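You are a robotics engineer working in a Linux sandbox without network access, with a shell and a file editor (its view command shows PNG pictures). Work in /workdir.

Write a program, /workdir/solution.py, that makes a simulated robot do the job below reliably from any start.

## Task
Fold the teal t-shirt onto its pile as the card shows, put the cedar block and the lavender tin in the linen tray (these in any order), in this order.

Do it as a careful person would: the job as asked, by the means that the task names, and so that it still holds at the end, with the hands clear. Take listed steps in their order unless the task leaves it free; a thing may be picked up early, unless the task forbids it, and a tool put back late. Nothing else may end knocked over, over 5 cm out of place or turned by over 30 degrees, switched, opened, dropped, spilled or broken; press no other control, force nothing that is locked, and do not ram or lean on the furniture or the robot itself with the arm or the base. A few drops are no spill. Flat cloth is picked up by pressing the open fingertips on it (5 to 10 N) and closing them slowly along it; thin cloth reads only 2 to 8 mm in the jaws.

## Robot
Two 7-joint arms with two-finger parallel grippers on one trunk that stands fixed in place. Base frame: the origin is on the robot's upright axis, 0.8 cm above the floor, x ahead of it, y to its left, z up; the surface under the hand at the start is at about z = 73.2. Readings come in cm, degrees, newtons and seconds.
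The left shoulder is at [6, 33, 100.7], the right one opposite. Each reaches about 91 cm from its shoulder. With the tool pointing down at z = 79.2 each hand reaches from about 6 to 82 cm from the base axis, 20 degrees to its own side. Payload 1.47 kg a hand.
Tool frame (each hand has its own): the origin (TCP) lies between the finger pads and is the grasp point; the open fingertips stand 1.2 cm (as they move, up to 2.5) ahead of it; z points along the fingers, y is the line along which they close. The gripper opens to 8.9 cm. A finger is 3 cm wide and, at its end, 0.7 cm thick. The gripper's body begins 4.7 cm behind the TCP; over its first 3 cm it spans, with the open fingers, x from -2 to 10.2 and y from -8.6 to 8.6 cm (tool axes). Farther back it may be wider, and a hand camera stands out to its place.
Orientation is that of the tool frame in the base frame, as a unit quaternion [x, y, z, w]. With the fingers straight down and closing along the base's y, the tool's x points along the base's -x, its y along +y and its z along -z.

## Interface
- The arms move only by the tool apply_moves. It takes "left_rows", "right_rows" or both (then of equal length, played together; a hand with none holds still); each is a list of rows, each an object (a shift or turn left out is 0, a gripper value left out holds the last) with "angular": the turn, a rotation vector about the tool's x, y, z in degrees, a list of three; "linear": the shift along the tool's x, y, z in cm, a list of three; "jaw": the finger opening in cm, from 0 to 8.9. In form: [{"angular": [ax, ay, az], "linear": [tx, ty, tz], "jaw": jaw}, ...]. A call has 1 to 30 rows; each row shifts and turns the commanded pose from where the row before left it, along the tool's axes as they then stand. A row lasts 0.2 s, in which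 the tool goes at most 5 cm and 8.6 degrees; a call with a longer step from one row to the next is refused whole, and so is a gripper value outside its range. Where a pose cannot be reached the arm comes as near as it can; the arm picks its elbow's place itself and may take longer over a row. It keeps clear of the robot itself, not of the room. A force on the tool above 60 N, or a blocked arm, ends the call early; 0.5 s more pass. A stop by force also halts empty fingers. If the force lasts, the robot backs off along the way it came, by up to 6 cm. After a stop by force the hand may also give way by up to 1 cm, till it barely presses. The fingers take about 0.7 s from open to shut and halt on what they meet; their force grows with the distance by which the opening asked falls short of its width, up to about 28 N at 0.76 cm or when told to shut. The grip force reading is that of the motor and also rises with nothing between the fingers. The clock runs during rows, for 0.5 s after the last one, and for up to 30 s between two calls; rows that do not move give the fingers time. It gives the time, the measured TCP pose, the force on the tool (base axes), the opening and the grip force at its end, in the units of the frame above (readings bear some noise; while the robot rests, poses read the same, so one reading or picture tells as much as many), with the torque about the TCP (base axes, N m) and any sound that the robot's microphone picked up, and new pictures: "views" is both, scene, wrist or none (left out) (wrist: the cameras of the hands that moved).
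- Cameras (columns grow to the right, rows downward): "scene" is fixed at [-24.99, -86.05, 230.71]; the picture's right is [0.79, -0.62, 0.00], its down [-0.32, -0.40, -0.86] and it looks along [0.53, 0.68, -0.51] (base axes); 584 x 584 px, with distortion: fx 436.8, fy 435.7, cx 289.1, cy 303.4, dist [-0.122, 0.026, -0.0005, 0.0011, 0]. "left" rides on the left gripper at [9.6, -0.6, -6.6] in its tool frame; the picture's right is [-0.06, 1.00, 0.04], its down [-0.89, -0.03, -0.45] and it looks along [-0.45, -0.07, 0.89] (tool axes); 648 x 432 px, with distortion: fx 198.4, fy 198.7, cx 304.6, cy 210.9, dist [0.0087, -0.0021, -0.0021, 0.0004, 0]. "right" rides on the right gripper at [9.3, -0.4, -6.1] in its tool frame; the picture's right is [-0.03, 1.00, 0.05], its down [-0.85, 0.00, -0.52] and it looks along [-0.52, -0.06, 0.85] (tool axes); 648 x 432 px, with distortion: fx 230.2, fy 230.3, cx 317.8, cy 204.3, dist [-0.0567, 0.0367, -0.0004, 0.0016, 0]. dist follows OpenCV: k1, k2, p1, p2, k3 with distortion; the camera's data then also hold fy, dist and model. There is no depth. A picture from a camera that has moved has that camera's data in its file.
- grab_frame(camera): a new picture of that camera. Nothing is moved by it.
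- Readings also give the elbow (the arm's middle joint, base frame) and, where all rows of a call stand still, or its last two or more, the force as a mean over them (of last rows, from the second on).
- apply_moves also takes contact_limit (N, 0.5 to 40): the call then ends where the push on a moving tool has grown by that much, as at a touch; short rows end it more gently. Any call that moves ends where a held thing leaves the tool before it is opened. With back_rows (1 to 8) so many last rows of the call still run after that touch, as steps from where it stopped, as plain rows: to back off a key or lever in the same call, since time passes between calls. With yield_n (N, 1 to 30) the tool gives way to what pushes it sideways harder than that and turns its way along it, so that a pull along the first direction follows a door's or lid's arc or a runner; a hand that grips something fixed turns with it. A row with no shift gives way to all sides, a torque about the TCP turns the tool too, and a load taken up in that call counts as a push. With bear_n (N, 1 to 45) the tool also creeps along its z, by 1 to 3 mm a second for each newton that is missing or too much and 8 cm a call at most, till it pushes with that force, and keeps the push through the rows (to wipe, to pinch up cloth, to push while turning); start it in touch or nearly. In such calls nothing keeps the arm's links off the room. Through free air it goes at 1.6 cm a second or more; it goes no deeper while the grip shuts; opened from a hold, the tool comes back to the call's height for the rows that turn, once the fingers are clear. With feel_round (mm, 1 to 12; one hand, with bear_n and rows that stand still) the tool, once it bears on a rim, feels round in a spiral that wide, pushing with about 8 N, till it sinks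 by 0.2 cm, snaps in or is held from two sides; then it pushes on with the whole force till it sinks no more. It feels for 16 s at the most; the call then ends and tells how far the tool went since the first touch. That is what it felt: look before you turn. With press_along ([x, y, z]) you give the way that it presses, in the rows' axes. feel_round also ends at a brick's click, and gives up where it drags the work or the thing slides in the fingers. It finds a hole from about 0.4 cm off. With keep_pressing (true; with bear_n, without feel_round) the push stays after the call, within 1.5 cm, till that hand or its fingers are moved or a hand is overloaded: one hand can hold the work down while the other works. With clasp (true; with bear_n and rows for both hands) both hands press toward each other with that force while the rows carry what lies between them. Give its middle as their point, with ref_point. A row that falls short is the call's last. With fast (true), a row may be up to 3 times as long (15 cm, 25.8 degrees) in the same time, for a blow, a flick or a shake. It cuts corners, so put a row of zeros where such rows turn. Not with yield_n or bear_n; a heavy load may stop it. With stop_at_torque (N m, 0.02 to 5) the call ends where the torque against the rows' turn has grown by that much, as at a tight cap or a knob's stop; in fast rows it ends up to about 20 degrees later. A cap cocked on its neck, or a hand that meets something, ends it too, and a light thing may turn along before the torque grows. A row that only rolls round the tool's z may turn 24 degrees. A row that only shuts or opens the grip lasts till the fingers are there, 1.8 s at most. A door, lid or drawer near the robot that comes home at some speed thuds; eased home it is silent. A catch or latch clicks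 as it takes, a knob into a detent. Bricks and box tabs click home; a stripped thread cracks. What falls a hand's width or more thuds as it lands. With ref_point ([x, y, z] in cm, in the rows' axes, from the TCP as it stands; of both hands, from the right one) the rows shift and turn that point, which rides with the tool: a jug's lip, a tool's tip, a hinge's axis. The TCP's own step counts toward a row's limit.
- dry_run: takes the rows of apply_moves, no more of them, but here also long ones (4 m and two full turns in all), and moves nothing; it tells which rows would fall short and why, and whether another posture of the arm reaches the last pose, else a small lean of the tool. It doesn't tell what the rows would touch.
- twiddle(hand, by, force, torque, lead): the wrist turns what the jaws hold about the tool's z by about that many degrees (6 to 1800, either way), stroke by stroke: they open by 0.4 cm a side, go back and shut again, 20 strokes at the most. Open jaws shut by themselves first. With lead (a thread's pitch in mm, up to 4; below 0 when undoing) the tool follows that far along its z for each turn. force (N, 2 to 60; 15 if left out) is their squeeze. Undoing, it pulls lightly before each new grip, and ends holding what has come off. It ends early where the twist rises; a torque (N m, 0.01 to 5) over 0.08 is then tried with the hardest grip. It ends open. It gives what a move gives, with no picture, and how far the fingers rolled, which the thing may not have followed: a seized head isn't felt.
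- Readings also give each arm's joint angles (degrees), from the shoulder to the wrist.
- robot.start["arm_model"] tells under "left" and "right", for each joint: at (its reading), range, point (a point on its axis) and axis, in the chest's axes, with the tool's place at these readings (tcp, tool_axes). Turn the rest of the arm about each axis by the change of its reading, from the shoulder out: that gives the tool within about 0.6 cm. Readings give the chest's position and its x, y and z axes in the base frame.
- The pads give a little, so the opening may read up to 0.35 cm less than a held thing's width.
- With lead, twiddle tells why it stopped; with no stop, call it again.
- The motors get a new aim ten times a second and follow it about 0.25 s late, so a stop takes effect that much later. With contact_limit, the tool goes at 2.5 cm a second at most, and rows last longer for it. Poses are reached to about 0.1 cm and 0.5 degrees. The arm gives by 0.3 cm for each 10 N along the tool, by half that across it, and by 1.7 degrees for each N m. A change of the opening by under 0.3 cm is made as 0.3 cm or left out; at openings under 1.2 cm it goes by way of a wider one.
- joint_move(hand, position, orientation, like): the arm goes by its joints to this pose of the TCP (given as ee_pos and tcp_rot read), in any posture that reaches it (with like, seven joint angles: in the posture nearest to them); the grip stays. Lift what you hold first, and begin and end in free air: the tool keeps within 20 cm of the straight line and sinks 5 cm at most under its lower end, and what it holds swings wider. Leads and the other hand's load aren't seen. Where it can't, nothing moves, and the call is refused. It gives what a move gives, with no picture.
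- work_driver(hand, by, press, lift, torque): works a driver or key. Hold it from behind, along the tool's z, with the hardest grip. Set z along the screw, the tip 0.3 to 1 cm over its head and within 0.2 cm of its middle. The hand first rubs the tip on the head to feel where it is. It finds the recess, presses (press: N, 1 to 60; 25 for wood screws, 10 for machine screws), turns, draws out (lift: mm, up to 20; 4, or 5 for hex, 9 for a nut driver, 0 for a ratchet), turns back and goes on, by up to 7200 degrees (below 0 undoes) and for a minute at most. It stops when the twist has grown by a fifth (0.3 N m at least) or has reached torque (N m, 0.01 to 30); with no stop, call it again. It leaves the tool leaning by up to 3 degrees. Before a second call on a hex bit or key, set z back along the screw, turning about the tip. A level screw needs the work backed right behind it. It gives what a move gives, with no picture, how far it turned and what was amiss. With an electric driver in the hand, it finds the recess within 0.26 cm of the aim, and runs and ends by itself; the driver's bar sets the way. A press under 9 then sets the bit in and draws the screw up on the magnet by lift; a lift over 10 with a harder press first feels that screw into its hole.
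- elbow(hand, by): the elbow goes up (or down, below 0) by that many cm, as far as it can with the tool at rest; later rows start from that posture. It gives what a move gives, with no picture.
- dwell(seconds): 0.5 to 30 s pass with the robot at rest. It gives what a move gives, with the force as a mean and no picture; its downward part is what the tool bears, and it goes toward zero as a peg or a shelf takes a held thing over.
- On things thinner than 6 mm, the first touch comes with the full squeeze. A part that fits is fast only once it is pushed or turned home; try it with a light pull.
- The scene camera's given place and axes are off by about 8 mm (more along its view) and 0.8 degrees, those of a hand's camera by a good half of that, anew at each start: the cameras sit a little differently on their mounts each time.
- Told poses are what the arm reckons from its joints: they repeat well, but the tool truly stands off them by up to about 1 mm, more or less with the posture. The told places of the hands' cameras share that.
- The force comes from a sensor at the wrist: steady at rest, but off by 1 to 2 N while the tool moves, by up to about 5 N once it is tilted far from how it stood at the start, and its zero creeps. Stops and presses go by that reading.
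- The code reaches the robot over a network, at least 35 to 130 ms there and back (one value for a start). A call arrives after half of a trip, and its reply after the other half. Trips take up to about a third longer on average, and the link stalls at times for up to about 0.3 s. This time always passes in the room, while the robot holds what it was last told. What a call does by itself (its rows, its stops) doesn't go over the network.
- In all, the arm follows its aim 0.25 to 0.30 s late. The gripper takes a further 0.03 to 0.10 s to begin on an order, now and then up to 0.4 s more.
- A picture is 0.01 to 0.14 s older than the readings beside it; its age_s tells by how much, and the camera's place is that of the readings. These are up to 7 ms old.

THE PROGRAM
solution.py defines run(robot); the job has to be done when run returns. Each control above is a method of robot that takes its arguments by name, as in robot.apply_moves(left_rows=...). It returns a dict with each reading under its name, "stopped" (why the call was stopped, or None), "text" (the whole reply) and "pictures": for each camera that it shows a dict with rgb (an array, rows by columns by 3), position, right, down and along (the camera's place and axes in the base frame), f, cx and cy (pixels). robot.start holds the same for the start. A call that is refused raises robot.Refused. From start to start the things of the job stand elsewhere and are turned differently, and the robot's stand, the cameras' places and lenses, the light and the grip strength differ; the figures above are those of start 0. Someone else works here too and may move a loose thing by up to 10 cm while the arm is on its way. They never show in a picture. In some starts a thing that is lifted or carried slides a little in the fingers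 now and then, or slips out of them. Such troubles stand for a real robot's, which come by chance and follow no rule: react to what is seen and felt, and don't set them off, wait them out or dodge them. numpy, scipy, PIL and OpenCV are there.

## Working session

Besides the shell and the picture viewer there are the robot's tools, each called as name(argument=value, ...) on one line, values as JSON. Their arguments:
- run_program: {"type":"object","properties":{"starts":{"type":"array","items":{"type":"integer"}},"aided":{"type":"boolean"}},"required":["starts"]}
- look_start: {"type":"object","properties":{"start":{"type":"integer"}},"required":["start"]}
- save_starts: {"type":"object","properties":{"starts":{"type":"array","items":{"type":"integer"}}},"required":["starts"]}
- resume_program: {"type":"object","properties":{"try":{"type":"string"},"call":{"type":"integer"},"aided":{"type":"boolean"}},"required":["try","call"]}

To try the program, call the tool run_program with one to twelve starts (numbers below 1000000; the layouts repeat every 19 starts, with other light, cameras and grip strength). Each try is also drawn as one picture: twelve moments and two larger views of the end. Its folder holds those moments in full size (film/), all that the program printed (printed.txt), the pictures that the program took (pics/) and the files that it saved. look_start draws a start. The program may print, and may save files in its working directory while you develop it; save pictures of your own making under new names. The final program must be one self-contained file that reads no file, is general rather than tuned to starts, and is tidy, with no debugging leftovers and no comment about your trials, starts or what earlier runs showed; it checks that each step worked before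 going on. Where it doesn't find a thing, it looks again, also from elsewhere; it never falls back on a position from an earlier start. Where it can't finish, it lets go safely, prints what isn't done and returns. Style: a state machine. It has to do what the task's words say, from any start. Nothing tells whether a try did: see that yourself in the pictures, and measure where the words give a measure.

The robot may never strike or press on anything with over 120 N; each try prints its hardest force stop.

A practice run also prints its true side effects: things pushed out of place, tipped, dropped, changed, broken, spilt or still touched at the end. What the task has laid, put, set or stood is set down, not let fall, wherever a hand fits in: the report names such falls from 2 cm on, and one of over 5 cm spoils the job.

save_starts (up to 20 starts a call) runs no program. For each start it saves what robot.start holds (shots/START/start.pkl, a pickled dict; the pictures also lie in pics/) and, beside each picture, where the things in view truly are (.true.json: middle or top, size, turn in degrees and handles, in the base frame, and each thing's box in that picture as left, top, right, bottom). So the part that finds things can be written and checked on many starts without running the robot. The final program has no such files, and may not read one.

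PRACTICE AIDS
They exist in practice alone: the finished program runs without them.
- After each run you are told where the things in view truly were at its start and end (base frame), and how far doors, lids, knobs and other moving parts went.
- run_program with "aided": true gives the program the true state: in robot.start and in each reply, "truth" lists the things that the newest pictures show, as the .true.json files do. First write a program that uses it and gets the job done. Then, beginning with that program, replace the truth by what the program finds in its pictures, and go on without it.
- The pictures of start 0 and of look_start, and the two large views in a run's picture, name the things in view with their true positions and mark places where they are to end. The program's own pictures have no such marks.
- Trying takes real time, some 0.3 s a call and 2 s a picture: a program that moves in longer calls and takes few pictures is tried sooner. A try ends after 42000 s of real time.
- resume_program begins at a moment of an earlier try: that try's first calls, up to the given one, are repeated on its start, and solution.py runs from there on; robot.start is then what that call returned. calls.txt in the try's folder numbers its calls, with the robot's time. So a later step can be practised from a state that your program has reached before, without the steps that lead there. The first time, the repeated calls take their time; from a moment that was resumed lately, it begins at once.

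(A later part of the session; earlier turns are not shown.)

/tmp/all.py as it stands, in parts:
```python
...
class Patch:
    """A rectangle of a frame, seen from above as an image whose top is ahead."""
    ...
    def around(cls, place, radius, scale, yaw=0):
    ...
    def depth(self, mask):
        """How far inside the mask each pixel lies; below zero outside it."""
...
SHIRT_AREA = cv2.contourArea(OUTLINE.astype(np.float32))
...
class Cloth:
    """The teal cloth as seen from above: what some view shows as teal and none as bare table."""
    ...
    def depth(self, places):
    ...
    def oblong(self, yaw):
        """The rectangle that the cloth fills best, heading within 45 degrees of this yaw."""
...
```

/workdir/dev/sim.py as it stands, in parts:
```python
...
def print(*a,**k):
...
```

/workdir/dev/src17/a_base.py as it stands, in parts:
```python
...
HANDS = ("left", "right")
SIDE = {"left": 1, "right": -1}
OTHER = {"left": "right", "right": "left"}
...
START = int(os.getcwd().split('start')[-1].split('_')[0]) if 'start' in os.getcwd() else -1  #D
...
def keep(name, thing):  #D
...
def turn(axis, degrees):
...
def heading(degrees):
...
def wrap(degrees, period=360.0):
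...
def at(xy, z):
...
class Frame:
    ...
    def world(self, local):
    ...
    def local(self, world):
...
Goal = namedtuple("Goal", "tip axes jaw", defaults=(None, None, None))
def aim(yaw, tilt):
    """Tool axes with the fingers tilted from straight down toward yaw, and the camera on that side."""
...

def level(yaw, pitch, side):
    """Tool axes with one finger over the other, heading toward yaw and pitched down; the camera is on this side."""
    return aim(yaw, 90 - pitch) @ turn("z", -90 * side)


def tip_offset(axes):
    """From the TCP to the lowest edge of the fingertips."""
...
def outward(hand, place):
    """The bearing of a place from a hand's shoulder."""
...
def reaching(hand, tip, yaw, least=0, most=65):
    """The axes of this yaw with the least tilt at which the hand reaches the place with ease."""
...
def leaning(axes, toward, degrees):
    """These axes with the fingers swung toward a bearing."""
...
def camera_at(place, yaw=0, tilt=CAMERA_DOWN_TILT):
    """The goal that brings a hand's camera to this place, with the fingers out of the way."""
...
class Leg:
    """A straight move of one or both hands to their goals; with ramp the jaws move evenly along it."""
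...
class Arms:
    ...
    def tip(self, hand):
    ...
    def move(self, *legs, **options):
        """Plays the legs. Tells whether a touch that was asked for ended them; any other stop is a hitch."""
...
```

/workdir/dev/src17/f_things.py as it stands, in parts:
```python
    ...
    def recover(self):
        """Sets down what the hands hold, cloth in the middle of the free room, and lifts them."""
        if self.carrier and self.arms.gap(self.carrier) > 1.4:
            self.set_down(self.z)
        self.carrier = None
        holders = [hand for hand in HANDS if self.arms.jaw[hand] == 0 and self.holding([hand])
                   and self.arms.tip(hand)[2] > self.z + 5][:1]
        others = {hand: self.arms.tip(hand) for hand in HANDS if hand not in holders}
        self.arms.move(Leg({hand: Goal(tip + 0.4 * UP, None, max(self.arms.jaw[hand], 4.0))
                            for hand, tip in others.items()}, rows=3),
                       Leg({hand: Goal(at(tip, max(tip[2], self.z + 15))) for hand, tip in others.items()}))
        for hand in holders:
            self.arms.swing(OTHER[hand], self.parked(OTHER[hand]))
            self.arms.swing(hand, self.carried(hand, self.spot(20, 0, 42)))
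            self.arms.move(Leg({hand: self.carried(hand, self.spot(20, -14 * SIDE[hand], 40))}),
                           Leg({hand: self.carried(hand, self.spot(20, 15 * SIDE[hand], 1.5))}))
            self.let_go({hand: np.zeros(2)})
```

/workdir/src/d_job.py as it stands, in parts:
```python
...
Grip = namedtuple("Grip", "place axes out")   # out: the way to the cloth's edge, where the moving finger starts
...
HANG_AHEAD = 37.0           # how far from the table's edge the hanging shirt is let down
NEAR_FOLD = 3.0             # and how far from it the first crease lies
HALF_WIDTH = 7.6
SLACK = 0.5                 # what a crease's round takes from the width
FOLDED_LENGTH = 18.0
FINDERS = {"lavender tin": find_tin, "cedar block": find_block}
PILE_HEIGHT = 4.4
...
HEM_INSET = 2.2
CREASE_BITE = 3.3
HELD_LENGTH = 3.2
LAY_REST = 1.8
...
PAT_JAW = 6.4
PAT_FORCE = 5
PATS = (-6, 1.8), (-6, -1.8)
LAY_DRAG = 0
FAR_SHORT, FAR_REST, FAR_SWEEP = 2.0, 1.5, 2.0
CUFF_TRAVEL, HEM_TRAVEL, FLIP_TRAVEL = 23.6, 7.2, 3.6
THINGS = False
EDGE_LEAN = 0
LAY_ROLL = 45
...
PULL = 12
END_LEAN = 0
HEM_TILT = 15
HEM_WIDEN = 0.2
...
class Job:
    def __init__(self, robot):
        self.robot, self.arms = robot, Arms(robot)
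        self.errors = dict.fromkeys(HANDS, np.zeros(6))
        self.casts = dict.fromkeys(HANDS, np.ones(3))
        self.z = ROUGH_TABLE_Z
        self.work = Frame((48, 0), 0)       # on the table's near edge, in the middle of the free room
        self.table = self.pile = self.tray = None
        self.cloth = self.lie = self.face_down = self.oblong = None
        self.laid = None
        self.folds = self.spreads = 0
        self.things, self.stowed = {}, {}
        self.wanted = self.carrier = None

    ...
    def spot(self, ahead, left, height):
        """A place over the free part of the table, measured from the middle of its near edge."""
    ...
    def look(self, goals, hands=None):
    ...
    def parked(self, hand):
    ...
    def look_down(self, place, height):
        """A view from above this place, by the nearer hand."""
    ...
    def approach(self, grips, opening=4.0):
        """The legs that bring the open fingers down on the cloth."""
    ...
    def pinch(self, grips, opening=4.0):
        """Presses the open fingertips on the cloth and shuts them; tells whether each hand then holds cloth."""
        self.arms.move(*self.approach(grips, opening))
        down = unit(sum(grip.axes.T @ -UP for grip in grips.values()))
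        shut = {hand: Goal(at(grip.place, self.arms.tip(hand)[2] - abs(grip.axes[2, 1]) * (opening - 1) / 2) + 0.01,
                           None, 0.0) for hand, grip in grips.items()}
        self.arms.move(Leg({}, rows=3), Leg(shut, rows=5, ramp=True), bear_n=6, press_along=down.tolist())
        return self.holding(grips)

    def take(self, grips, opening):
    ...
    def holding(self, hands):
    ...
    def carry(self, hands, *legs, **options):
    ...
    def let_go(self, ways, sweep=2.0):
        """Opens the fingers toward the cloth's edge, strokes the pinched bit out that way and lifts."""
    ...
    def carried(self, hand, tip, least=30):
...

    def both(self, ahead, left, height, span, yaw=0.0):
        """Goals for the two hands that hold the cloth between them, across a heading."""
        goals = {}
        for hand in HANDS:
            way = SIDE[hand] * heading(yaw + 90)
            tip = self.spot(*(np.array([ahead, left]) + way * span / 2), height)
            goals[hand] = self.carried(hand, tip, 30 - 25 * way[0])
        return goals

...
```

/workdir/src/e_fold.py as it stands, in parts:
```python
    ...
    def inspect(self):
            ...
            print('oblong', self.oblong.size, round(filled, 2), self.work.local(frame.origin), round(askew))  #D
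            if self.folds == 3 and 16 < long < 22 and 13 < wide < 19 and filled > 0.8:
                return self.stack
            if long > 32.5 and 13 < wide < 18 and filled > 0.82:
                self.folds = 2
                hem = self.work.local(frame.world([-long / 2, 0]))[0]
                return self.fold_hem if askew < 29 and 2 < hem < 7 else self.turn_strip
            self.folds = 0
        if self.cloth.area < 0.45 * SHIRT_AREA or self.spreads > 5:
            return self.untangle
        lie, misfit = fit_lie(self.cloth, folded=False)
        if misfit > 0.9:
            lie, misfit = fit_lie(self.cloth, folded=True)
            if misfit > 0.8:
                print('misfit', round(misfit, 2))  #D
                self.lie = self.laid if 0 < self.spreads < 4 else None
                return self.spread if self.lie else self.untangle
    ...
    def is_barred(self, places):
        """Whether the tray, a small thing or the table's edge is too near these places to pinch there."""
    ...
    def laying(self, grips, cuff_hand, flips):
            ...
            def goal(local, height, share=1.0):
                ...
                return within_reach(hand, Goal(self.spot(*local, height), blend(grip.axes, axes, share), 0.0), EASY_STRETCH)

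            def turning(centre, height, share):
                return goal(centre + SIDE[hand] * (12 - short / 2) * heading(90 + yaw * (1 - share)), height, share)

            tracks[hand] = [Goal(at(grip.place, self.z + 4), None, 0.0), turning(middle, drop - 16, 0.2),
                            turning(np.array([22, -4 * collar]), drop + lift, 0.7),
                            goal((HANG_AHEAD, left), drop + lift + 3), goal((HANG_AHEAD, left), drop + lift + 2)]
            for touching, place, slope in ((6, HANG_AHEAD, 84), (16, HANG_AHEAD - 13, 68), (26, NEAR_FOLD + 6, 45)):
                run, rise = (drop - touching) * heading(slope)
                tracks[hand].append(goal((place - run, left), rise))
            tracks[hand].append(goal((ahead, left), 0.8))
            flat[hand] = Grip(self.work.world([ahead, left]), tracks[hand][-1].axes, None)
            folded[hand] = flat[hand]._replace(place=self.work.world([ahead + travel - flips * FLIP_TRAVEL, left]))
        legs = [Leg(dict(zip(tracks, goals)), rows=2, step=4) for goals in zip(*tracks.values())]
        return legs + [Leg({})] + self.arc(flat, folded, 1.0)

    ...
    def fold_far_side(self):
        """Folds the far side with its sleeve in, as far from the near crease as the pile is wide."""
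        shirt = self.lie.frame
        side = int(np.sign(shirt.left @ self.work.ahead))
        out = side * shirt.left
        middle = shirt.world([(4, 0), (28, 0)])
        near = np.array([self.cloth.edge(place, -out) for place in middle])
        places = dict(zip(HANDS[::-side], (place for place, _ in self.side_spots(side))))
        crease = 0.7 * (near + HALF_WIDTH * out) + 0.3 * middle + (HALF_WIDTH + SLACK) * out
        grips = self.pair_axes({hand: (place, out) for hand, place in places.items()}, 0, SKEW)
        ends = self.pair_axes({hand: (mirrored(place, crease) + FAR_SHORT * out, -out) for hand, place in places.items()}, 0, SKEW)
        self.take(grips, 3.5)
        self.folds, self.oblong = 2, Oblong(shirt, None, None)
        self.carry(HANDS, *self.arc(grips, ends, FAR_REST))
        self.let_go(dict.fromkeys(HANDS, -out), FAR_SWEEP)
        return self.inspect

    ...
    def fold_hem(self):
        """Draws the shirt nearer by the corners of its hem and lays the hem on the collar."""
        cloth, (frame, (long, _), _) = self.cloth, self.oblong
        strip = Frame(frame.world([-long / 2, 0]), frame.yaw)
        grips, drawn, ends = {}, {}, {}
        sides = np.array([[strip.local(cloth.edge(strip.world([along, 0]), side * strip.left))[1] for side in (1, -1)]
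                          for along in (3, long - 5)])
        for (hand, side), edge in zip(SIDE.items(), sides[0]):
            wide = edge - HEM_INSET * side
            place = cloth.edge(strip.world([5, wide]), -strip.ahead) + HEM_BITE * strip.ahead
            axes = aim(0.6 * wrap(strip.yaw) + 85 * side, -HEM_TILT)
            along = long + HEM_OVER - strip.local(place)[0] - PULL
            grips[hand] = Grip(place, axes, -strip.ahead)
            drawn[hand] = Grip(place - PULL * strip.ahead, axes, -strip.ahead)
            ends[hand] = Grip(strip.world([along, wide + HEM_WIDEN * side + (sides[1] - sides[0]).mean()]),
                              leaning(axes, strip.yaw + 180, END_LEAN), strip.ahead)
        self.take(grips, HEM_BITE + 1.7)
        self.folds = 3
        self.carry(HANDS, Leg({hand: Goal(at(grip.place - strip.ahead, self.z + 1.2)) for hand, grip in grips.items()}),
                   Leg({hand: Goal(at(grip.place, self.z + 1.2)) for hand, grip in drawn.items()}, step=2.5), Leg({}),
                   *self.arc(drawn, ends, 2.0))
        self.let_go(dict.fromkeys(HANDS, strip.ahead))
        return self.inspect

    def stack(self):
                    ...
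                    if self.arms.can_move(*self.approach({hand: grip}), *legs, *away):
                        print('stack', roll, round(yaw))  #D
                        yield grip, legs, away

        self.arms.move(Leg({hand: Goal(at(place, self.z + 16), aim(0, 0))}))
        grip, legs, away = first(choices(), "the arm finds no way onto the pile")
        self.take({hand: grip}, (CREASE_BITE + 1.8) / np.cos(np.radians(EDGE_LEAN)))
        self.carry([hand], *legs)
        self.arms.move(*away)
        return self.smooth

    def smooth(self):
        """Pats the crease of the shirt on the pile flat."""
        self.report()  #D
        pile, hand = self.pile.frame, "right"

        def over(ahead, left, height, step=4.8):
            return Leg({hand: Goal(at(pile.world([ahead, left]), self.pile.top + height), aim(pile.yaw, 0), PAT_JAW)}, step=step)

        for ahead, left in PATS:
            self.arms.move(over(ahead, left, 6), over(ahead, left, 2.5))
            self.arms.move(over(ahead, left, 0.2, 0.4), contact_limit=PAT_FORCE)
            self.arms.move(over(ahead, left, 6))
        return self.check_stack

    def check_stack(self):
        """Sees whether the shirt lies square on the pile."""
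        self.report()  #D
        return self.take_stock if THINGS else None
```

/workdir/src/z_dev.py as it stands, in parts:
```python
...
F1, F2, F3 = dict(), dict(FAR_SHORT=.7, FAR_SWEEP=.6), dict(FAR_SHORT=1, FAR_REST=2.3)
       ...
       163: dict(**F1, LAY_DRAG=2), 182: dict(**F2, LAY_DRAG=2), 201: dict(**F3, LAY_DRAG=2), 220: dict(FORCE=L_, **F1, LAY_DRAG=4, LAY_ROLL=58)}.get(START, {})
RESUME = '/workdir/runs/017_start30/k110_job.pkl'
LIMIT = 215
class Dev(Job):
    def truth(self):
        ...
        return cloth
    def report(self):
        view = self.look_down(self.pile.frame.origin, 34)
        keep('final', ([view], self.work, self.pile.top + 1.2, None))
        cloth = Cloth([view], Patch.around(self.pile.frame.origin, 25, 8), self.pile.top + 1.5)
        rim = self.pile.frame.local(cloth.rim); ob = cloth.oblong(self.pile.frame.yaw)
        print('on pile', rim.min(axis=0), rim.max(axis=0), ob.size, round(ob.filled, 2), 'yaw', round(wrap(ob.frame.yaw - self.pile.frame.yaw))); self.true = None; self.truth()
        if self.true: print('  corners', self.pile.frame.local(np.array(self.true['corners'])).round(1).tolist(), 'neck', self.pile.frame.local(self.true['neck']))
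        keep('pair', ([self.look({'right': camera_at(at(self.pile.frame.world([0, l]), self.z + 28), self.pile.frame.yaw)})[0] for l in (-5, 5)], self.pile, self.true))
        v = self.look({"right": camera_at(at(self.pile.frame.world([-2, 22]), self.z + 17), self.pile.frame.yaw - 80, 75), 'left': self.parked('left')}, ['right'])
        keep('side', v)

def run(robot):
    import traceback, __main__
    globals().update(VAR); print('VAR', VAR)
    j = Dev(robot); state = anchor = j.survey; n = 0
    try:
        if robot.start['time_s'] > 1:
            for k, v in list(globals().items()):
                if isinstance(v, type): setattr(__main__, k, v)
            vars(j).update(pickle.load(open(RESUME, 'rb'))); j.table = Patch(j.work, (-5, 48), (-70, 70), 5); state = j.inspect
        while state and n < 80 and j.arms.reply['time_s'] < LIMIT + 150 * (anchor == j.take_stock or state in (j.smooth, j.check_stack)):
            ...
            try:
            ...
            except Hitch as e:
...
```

```bash
cd /workdir; cat dev/st.py; cat dev/kv.py; cat dev/dv.py; cat dev/s.sh; ls dev; nproc; free -g
```

```text
"""st.py RUN [starts]: one line a start"""
import sys,glob,re
for d in sorted(glob.glob(f'/workdir/runs/{int(sys.argv[1]):03d}_*'),key=lambda d:int(d.split('start')[1].split('_')[0])):
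    s=d.split('start')[1]
    if sys.argv[2:] and s not in sys.argv[2:]: continue
    o=[]; t=0
    for l in open(d+'/printed.txt'):
        l=re.sub(r' +',' ',l.strip()).replace('[ ','[').replace(' ]',']'); w=l.split()
        if not w: continue
        if w[0]=='STATE':
            t=w[3]
            if w[1] not in('inspect','survey','find_room','spread'): o.append('>'+{'untangle':'U','fold_far_side':'FAR','turn_strip':'TURN','fold_hem':'HEM'}.get(w[1],w[1]))
        elif w[0]=='misfit': o.append('m'+w[1]+(re.search(r'\[.*\]',l)[0].replace('[116.7 85.7]','flat')+{'True':'D','False':'U','None':'?'}[w[-1]] if len(w)>2 else ''))
        elif w[0]=='spread': o.append(f">S{w[1][0]}{'f'*(w[3]=='True')}{w[5]}")
        elif w[0]=='oblong': o.append(' '.join(w[1:4]))
        elif w[0] in('HITCH','HITCH2','CRASH'): o.append('!'+re.sub(r'stopped in row \d+ |; the commanded.*','',l[6:])[:70]+'!')
        elif w[0]=='on': o.append(l[8:])
        elif w[0]=='TRUE' and o and 'yaw' in o[-1]: o.append('top'+w[2])
        elif w[0] in('span','NOTE','Not'): o.append(' '.join(w[w[0]!='Not':]))
    print(s+':',*o,'t',t)
"""kv.py cols scale run_start/idx[,idx]|slice|name ... : top views of kept looks"""
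from lib import *
def kept(a):
    d,sel=a.split('/'); r,s=d.split('_'); fs=[]
    for d in sorted(glob.glob(f'/workdir/runs/{int(r):03d}_start{s}'),key=lambda d:(len(d),d)):
        f=sorted(glob.glob(d+'/k*.pkl'))
        if sel[0].isalpha():
            n,*sl=sel.split('@'); f=[x for x in f if any(k in os.path.basename(x) for k in n.split('+'))]
            if sl: f=eval('f['+sl[0]+']')
        else: f=eval('f['+sel+']') if ':' in sel else [x for x in f if int(os.path.basename(x)[1:4]) in eval('['+sel+']')]
        fs+=f
    return [(x.split('start')[1].replace('/k0','/')[:-4],pickle.load(open(x,'rb'))) for x in fs]
def mosaic(views,pa,z):
    tops=np.array([v.top(pa,z) for v in views]); cost=np.array([np.linalg.norm(pa.places-v.position[:2],axis=-1)+100*~(is_teal(t)|is_wood(t))+300*(t.sum(2)==0) for v,t in zip(views,tops)])
    return u8(np.take_along_axis(tops,cost.argmin(0)[None,...,None],0)[0])
if __name__=='__main__':
    c=int(sys.argv[1]); sc=float(sys.argv[2]); ims=[]; R=float(os.environ.get('R',0))
    for a in sys.argv[3:]:
        for n,k in kept(a):
            if len(k)!=4: continue
            views,work,z,_=k; pa=Patch(work,(-4,47),(-32,32),sc)
            if R: pa=Patch.around(Cloth(views,Patch(work,(-5,48),(-55,60),3),z).middle,R,sc)
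            ims.append(label(mosaic(views,pa,z+.3),n))
    save('a',grid(ims,c))
"""dv.py cols scale run_start/sel: decisions of inspect on kept looks"""
from kv import *
import lib
class Rb: start={}
ims=[]
for a in sys.argv[3:]:
  for n,k in kept(a):
    if len(k)!=4: continue
    views,work,z,_=k; j=Job(Rb); j.work,j.z=work,z; j.table=Patch(work,(-5,48),(-55,60),5); j.tray=Tray(Frame((500,500),0),1)
    j.look_at_cloth=lambda:Cloth(views,j.table,z+.3); log=[]; lib.print=lambda *a:log.append(' '.join(map(str,a)))
    c=int(os.environ.get('C',0))
    if c: j.spreads=1; j.laid=Lie((*work.world([NEAR_FOLD+HALF_WIDTH,-c*17.5]),work.yaw+90*c,90*c,HALF_WIDTH))
    s=j.inspect(); pa=Patch(work,(-4,47),(-32,32),float(sys.argv[2])); im=mosaic(views,pa,z+.3); t=s.__name__[:6]
    if j.lie:
        poly(im,pa,j.lie.place(PATTERN_RIM),(255,255,0)); h=j.side_holds()
        if not h: t='NOHOLD'
        for hand,(p,o) in (h[0][1].items() if h else []): poly(im,pa,[p,p+3*o],(255,0,0) if hand=='left' else (0,0,255)); cv2.circle(im,tuple(pa.pixels(p).astype(int)),3,(255,0,0),-1)
    ims.append(label(im,n[:-6]+' '+t+' '+' '.join(l.split()[1] if l.startswith('misfit') else 's'+l.split()[4] for l in log)))
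save('a',grid(ims,int(sys.argv[1])))
V=1 python3 /workdir/dev/s1.py "$@" 2>&1 | sed 's/strip \[[^c]*//; s/the arm would meet the other arm//; s/  */ /g' | tr -d '\n' | sed 's/ t [0-9]*/\n/g' | cut -c1-260
base.py
build.sh
cam.py
d_job12.py
d_job15.py
d_job16.py
dv.py
e1.py
e10.py
e11.py
e2.py
e3.py
e4.py
e5.py
e6.py
e7.py
e8.py
e9.py
fv.py
k2.py
k3.py
k4.py
kin.py
kv.py
lg.sh
lib.py
m.sh
mo.py
mock.py
mp.py
ms.py
off.py
pv.py
s.sh
s1.py
s2.py
sheet.py
sim.py
src17
st.py
sv.py
t1.py
t2.py
t3.py
z10.py
z12.py
z14.py
z15.py
z16.py
2
               total        used        free      shared  buff/cache   available
Mem:               3           0           3           0           0           3
Swap:              0           0           0
```

```bash
cd /workdir; ls runs | sed 's/_start.*//' | sort | uniq -c; python3 dev/st.py 021 | cut -c1-900 | head -30; ls runs | grep -E '^01[5-9]|^020'
```

```text
      1 002
      1 003
      1 005
      4 006
      5 007
     12 008
     13 009
      8 010
      3 011
     12 012
      7 013
      8 014
     12 015
     12 016
     12 017
      1 018
      1 019
      1 020
     12 021
11: m0.08flatU >Sr69 m0.1[7. 7.3]U >FAR [34.5 15.1] 0.92 >TURN [34.8 15.4] 0.87 >HEM [18.2 16.2] 0.87 >stack >smooth [-8.2 -8.2] [9.6 7.9] [17.8 14.8] 0.91 yaw 9 top9.2 >check_stack [-8.6 -7.9] [9.3 8.] [17.5 14.9] 0.91 yaw 8 top8.0 t 166.8
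30: m0.09flatU >Sr68 m0.1[5.3 6.8]U >Srf24 m0.2[7.3 8.7]D >FAR [34.2 14.9] 0.91 >TURN [34.6 15.2] 0.87 >HEM [18.6 15.6] 0.81 >stack >smooth [-8.7 -7.9] [10.4 9.2] [18.2 15.2] 0.86 yaw 15 top8.5 >check_stack [-8.8 -7.3] [10.2 9.2] [18.4 15.2] 0.84 yaw 15 top7.8 t 198.6
49: m0.1flatU >Sr67 m0.09[7.2 8.3]U >FAR [35. 15.2] 0.93 >TURN [34.9 15.1] 0.91 >HEM [17.8 15.3] 0.94 >stack >smooth [-8.6 -7.5] [10.1 7.1] [18.7 14.6] 0.89 yaw 0 top8.2 >check_stack [-8.6 -7.5] [10. 7.1] [18.5 14.5] 0.9 yaw -2 top7.9 t 173.2
68: m0.09flatU >Sr67 m0.08[6. 8.1]U >FAR [34.8 14.9] 0.9 >TURN [34.5 14.9] 0.92 >HEM [17.9 15.2] 0.91 >stack >smooth [-8.4 -7.7] [10.1 7.3] [17.9 14.8] 0.91 yaw -4 top9.7 >check_stack [-8.6 -7.8] [10.1 7.2] [18.3 14.5] 0.92 yaw -4 top8.3 t 164.8
87: m0.08flatU >Sl-74 m0.08[7.4 8.6]U >FAR [35.4 13.1] 0.91 >TURN [34.6 13.3] 0.91 >HEM [18.9 14.9] 0.9 >stack >smooth [-8.9 -7.8] [9.7 7.4] [18. 14.3] 0.9 yaw -7 top8.6 >check_stack [-9. -8.4] [9.5 7.2] [18.2 14.8] 0.86 yaw -10 top8.3 t 171.7
106: m0.11flatU >Sl-75 m0.13[8.2 8.1]U >FAR [35. 14.2] 0.91 >TURN [35.4 14.2] 0.88 >HEM [18.5 14.6] 0.88 >stack >smooth [-8.9 -6.7] [8.5 7.6] [17.4 14.3] 0.9 yaw 0 top8.2 >check_stack [-8.9 -6.8] [8.3 7.6] [17.2 14.3] 0.91 yaw 0 top8.0 t 179.6
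125: m0.09flatU >Sl-75 m0.09[7.6 8.]U >FAR [34.8 14.3] 0.91 >TURN [35.2 14.3] 0.89 >HEM [19. 15.] 0.91 >stack >smooth [-8.9 -7.4] [9. 7.6] [18.1 15.] 0.85 yaw 1 top8.5 >check_stack [-9. -7.5] [8.8 7.6] [17.8 15.] 0.85 yaw 0 top8.1 t 177.8
144: m0.1flatU >Sl-74 m0.09[7.7 8.8]U >FAR [34.7 13.4] 0.93 >TURN [34.8 13.6] 0.91 >HEM [18.2 14.3] 0.92 >stack >smooth [-8. -6.9] [9.4 7.5] [17.4 14.3] 0.89 yaw 0 top8.4 >check_stack [-8.5 -6.9] [9.5 7.5] [18. 14.4] 0.88 yaw 0 top7.5 t 189.2
163: m0.09flatU >Sl-75 m0.11[7.3 7.3]U >Slf-19 m0.38[8.7 6.5]D >FAR [35.2 15.4] 0.91 >TURN [35.5 15.3] 0.88 >HEM [17.9 15.7] 0.89 >stack >smooth [-8.7 -7.4] [10. 8.] [18.7 15.4] 0.85 yaw -2 top8.5 >check_stack [-8.7 -7.4] [9.5 8.1] [18. 15.8] 0.85 yaw -2 top7.7 t 191.3
182: m0.08flatU >Sl-74 m0.1[7.5 8.2]U >Slf-20 m0.36[8.6 7.8]D >FAR [34.9 15.3] 0.94 >TURN [35.5 15.1] 0.91 >HEM [18. 15.2] 0.95 >stack >smooth [-8.2 -9.] [10.9 6.9] [18.9 15.5] 0.84 yaw -6 top8.5 >check_stack [-8. -9.] [10.9 6.7] [18.7 15.5] 0.83 yaw -6 top8.1 t 198.1
201: m0.1flatU >Sl-74 m0.07[7.7 8.2]U >Slf-23 m0.38[8.3 7.9]D >FAR [35.1 12.4] 0.92 >U 39.8 m0.2[-11.7 12.8]D >Sl70 m1.04 >U 39.5 t 206.4
220: m0.08flatU >Sl-75 m0.07[8. 8.1]U >FAR [34.5 14.7] 0.92 >TURN [35.3 15.] 0.89 >HEM [18.2 15.] 0.9 >stack >smooth [-7.6 -8.] [11. 9.8] [18.1 17.5] 0.87 yaw 4 top8.2 >check_stack [-7.8 -8.] [10.7 9.8] [18.1 17.5] 0.87 yaw 4 top7.7 t 176.2
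015_start0
015_start1
015_start10
015_start11
015_start2
015_start3
015_start30
015_start49
015_start5
015_start68
015_start7
015_start87
016_start0
016_start1
016_start106
016_start11
016_start125
016_start2
016_start30
016_start49
016_start5
016_start68
016_start7
016_start87
017_start106
017_start11
017_start125
017_start144
017_start163
017_start182
017_start3
017_start30
017_start4
017_start49
017_start68
017_start87
018_start30
019_start30
020_start30
```

```bash
cd /workdir; cp -r src dev/src21; python3 - <<'E'
import re
def sub(f,a,b,c=1):
    s=open(f).read(); assert s.count(a)>=1,(f,a); open(f,'w').write(s.replace(a,b) if c==0 else s.replace(a,b,c))
D,E,F,A='src/d_job.py','src/e_fold.py','src/f_things.py','src/a_base.py'
sub(D,'CREASE_BITE = 3.3\nHELD_LENGTH = 3.2','CREASE_BITE = 3.6\nHELD_LENGTH = 3.3')
sub(D,'PATS = (-6, 1.8), (-6, -1.8)','PATS = [(ahead, left) for ahead in (-6, -2, 2) for left in (1.8, -1.8)]')
sub(D,'LAY_DRAG = 0','LAY_DRAG = 4'); sub(D,'EDGE_LEAN = 0','EDGE_LEAN = 20'); sub(D,'THINGS = False\n','HEM_DRIFT = 0.8\n')
sub(A,'''def level(yaw, pitch, side):
    """Tool axes with one finger over the other, heading toward yaw and pitched down; the camera is on this side."""
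    return aim(yaw, 90 - pitch) @ turn("z", -90 * side)


''','')
sub(E,'''            for touching, place, slope in ((6, HANG_AHEAD, 84), (16, HANG_AHEAD - 13, 68), (26, NEAR_FOLD + 6, 45)):
                run, rise = (drop - touching) * heading(slope)
                tracks[hand].append(goal((place - run, left), rise))
''','''            for back, down in (5, 0), (14, 6), (28, 18), (39, 28):
                tracks[hand].append(goal((max(HANG_AHEAD - back, ahead + 2), left), drop - down))
''')
sub(E,'''wide + HEM_WIDEN * side + (sides[1] - sides[0]).mean()]),
                              leaning(axes, strip.yaw + 180, END_LEAN), strip.ahead)''','''wide + HEM_WIDEN * side + drift]), axes, strip.ahead)''')
sub(E,'''        for (hand, side), edge in zip(SIDE.items(), sides[0]):''','''        drift = (sides[1] - sides[0]).mean() + HEM_DRIFT * np.sign(wrap(strip.yaw - self.work.yaw / 2))
        for (hand, side), edge in zip(SIDE.items(), sides[0]):''')
sub(D,'END_LEAN = 0\n','')
sub(E,'''        self.report()  #D
        pile, hand = self.pile.frame, "right"
''','''        pile, hand = self.pile.frame, "right"
''')
sub(E,'''        self.arms.move(*away)
        return self.smooth''','''        self.arms.move(*away)
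        self.smoothed = False
        return self.check_stack''')
s=open(E).read()
i=s.index('    def smooth(self)')
s=s[:i]+'''    def check_stack(self):
        """Sees whether the shirt lies on the pile, square and of the right size."""
        pile = self.pile.frame
        view = self.look_down(pile.origin, 34)
        self.cloth = Cloth([view], Patch.around(pile.origin, 30, 8), self.pile.top + 1.5)
        frame, size, filled = self.cloth.oblong(pile.yaw)
        rim = pile.local(self.cloth.rim)
        overhang = np.array([rim.max(axis=0), -rim.min(axis=0)]) - FOLDED_SIZE / 2
        self.report(view)  #D
        if (np.abs(overhang).max() > 1.9 or np.abs(size - FOLDED_SIZE).max() > 1.9 or filled < 0.82
                or abs(wrap(frame.yaw - pile.yaw)) > 9):
            return self.fetch
        return self.take_stock if self.smoothed else self.smooth

    def smooth(self):
        """Pats the shirt on the pile flat."""
        pile, hand = self.pile.frame, "right"

        def over(ahead, left, height, step=4.8):
            return Leg({hand: Goal(at(pile.world([ahead, left]), self.pile.top + height), aim(pile.yaw, 0), PAT_JAW)}, step=step)

        for ahead, left in PATS:
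            self.arms.move(over(ahead, left, 5), over(ahead, left, 2.5))
            self.arms.move(over(ahead, left, 0.2, 0.4), contact_limit=PAT_FORCE)
            self.arms.move(over(ahead, left, 5))
        self.smoothed = True
        return self.check_stack

    def fetch(self):
        """Takes the shirt by feel, where it lies on something else, and trails it out in the free room."""
        cloth, self.folds, self.spreads = self.cloth, 0, 0
        places = cloth.points[::9]
        on_pile = np.all(np.abs(self.pile.frame.local(places)) < self.pile.size / 2 - 3, axis=1)
        merit = np.minimum(cloth.depth(places), 4) + 3 * (on_pile | ~self.is_barred(places)) - 0.05 * places[:, 0]
        place = places[np.argmax(merit)]
        hand = "left" if self.work.local(place)[1] > 0 else "right"
        grip = Grip(place, reaching(hand, at(place, self.z), outward(hand, place)), None)
        self.arms.move(Leg({OTHER[hand]: self.parked(OTHER[hand]), hand: Goal(at(place, self.z + 20), grip.axes, 5.0)}),
                       Leg({hand: Goal(at(place, self.z + 9))}))
        self.arms.move(Leg({hand: Goal(at(place, self.z))}, step=0.4), contact_limit=3)
        self.squeeze({hand: grip}, 5.0)
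        self.carry([hand], Leg({hand: Goal(at(place, self.z + 20))}, step=2), Leg({hand: self.carried(hand, at(place, self.z + 44))}))
        self.trail(hand, -SIDE[hand])
        return self.inspect

'''
open(E,'w').write(s)
sub(D,'FOLDED_LENGTH = 18.0','FOLDED_LENGTH = 18.0\nFOLDED_SIZE = np.array([FOLDED_LENGTH, 2 * HALF_WIDTH])')
sub(D,'''        """Presses the open fingertips on the cloth and shuts them; tells whether each hand then holds cloth."""
        self.arms.move(*self.approach(grips, opening))
''','''        """Tells whether each hand holds cloth after a pinch on the table."""
        self.arms.move(*self.approach(grips, opening))
        self.squeeze(grips, opening)
        return self.holding(grips)

    def squeeze(self, grips, opening):
        """Presses the open fingertips on the cloth and shuts them along it."""
''')
sub(D,'''bear_n=6, press_along=down.tolist())
        return self.holding(grips)
''','''bear_n=6, press_along=down.tolist())
''')
sub(D,'''    def both(self''','''    def trail(self, hand, way):
        """Lets the hanging shirt down in the free room, moving left (1) or right (-1), and lets go of it."""
        self.arms.move(Leg({hand: self.carried(hand, self.spot(20, -14 * way, 42))}),
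                       Leg({hand: self.carried(hand, self.spot(20, 12 * way, 1.5))}))
        self.let_go({hand: np.zeros(2)})

    def both(self''')
sub(F,'''            self.arms.move(Leg({hand: self.carried(hand, self.spot(20, -14 * SIDE[hand], 40))}),
                           Leg({hand: self.carried(hand, self.spot(20, 15 * SIDE[hand], 1.5))}))
            self.let_go({hand: np.zeros(2)})
''','''            self.trail(hand, SIDE[hand])
''')
sub(D,'self.folds = self.spreads = 0','self.folds = self.spreads = 0\n        self.smoothed = False')
sub(E,'''        if self.cloth.area < 0.45 * SHIRT_AREA or''','''        if self.is_barred(self.cloth.rim).mean() > 0.7:
            return self.fetch
        if self.cloth.area < 0.45 * SHIRT_AREA or''')
sub(E,'''        self.let_go(dict.fromkeys(HANDS, -out), FAR_SWEEP)
''','''        self.snap()  #D
        self.let_go(dict.fromkeys(HANDS, -out), FAR_SWEEP)
        self.snap()  #D
''')
Z='src/z_dev.py'
s=open(Z).read()
i=s.index('F1, F2'); j=s.index('RESUME =')
s=s[:i]+'VAR = {}.get(START, {})\n'+s[j:]
i=s.index('    def report'); j=s.index('def run(')
s=s[:i]+'''    def snap(self):
        keep('snap', ([self.view(h) for h in HANDS], self.work, self.z, [self.arms.tip(h) for h in HANDS]))
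    def report(self, view):
        keep('final', ([view], self.work, self.pile.top + 1.2, None))
        cloth = self.cloth
        rim = self.pile.frame.local(cloth.rim); ob = cloth.oblong(self.pile.frame.yaw)
        print('on pile', rim.min(axis=0), rim.max(axis=0), ob.size, round(ob.filled, 2), 'yaw', round(wrap(ob.frame.yaw - self.pile.frame.yaw))); self.true = None; self.truth()
        if self.true: print('  corners', self.pile.frame.local(np.array(self.true['corners'])).round(1).tolist(), 'neck', self.pile.frame.local(self.true['neck']))
        if self.smoothed:
            keep('pair', ([self.look({'right': camera_at(at(self.pile.frame.world([0, l]), self.z + 28), self.pile.frame.yaw)})[0] for l in (-5, 5)], self.pile, self.true))
            keep('side', self.look({"right": camera_at(at(self.pile.frame.world([-2, 22]), self.z + 17), self.pile.frame.yaw - 80, 75), 'left': self.parked('left')}, ['right']))

'''+s[j:]
s=s.replace('LIMIT = 215','LIMIT = 430')
open(Z,'w').write(s)
E
sh dev/build.sh; cd dev; cat s1.py | head -70
```

```text
from sim import *
import lib
def lie_at(j,a,l,yaw,fold=(0,99)): return Lie((*j.work.world([a,l]),j.work.yaw+yaw,*fold))
for name in sys.argv[1:]:
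  if '=' in name: exec(name,vars(lib)); continue
  for i,c in enumerate(CASES):
    j=make(Job,*c); sg=-1 if name[-1]=='-' else 1; st=name.strip('+-'); j.face_down=None; lib.FORCE=None
    j.lie=lie_at(j,10.5,-17.5*sg,90*sg,(90*sg,7.5)); fr=j.lie.frame
    if st in('flatL','flatR'): j.lie=lie_at(j,2.5,0,0); lib.FORCE=(1 if st[-1]=='L' else -1,'left' if sg>0 else 'right'); st='spread'
    if st=='diag': j.lie=lie_at(j,39.5,-9.6*sg,144*sg,(-143*sg,3.2)); st='spread'
    j.shape=lambda p:j.lie.depth(p)>0
    if st in('fold_hem','stack'): k=sg if st=='fold_hem' else lib.__dict__.get('K',1); fr=Frame(j.work.world([3.8,np.clip(j.work.local([50,-lib.HEM_ASIDE*k])[1],-9,9)]),c[2]/2+22*k)
    if st in('fold_hem','turn_strip'): j.shape=box(fr,(0,35),7.5)
    if st=='stack': j.shape=box(fr,(5.5,23.3),7.5); 
    print(name,c,end=' ')
    try:
        j.cloth=j.look_at_cloth(); j.oblong=j.cloth.oblong(fr.yaw)
        if st=='pick':
            j.robot.g=3; j.wanted='cedar block'; j.things[j.wanted]=Thing(Frame(j.work.world([8,38]),i*30+5*sg),np.array([6,3.])); FINDERS[j.wanted]=lambda *a:j.things[j.wanted]
            x=j.pick
            while x!=j.take_stock: x=x()
        else: print(getattr(j,st)().__name__[:3])
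        j.look_at_cloth()
    except Hitch as e: print('HITCH',e,end=' ')
    print(f'clear {j.robot.clear:.0f} body {j.robot.body:.0f} wind {j.robot.wind.astype(int)} t {j.robot.t:.0f}')
```

```bash
cd /workdir; grep -n "def fetch\|def trail\|def squeeze\|def check_stack\|HEM_DRIFT\|LIMIT =" solution.py; cd dev; time (sh s.sh spread+ diag+ stack 2>&1 | cut -c1-200)
```

```text
708:HEM_DRIFT = 0.8
863:    def squeeze(self, grips, opening):
895:    def trail(self, hand, way):
1211:        drift = (sides[1] - sides[0]).mean() + HEM_DRIFT * np.sign(wrap(strip.yaw - self.work.yaw / 2))
1268:    def check_stack(self):
1296:    def fetch(self):
1432:LIMIT = 430
spread+ (45, -10, -6) spread left flips True askew -18 35 20 ins clear 9 body 30 wind [ 28 68 53 105]
spread+ (50, -10, 6) spread left flips True askew -18 35 20 ins clear 9 body 33 wind [ 25 65 44 105]
spread+ (45, 0, 7) spread left flips True askew -18 35 20 ins clear 6 body 24 wind [20 36 49 92]
spread+ (50, 0, -7) spread left flips True askew -18 35 20 ins clear 9 body 29 wind [27 48 40 92]
spread+ (45, 12, -5) spread left flips True askew -18 35 20 ins clear 6 body 20 wind [ 43 74 55 108]
spread+ (50, 12, 5) spread left flips True askew -18 35 20 ins clear 9 body 32 wind [22 46 57 98]
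diag+ (45, -10, -6) spread left flips False askew 66 35 20 ins clear 6 body 29 wind [35 76 50 90]
diag+ (50, -10, 6) spread left flips False askew 66 35 20 ins clear 3 body 31 wind [39 69 58 69]
diag+ (45, 0, 7) spread left flips False askew 66 35 20 ins clear 5 body 15 wind [ 78 108 60 88]
diag+ (50, 0, -7) spread left flips False askew 66 35 20 ins clear 7 body 30 wind [ 41 69 33 104]
diag+ (45, 12, -5) spread left flips False askew 66 35 20 ins clear 7 body 27 wind [ 43 30 123 126]
diag+ (50, 12, 5) spread left flips False askew 66 35 20 ins clear 6 body 25 wind [ 41 52 54 105]
stack (45, -10, -6)  dry: right row 9 short 0.1 62 q[ 7 1 -25 144 134 13 -172]stack 45 -96 che clear 18 body 30 wind [ 81 80 140 74]
stack (50, -10, 6)  dry: right row 9 short 0.1 42 q[ -13 18 0 123 109 13 -172]stack 45 -84 che clear 18 body 28 wind [ 42 29 117 82]
stack (45, 0, 7) stack 45 97 che clear 18 body 27 wind [172 165 61 170]
stack (50, 0, -7) stack 45 83 che clear 18 body 28 wind [ 40 48 28 105]
stack (45, 12, -5) stack 45 85 che clear 18 body 27 wind [ 84 86 157 125]
stack (50, 12, 5) stack 45 95 che clear 18 body 23 wind [ 74 76 59 110]
real	0m6.577s
user	0m6.294s
sys	0m0.181s
```

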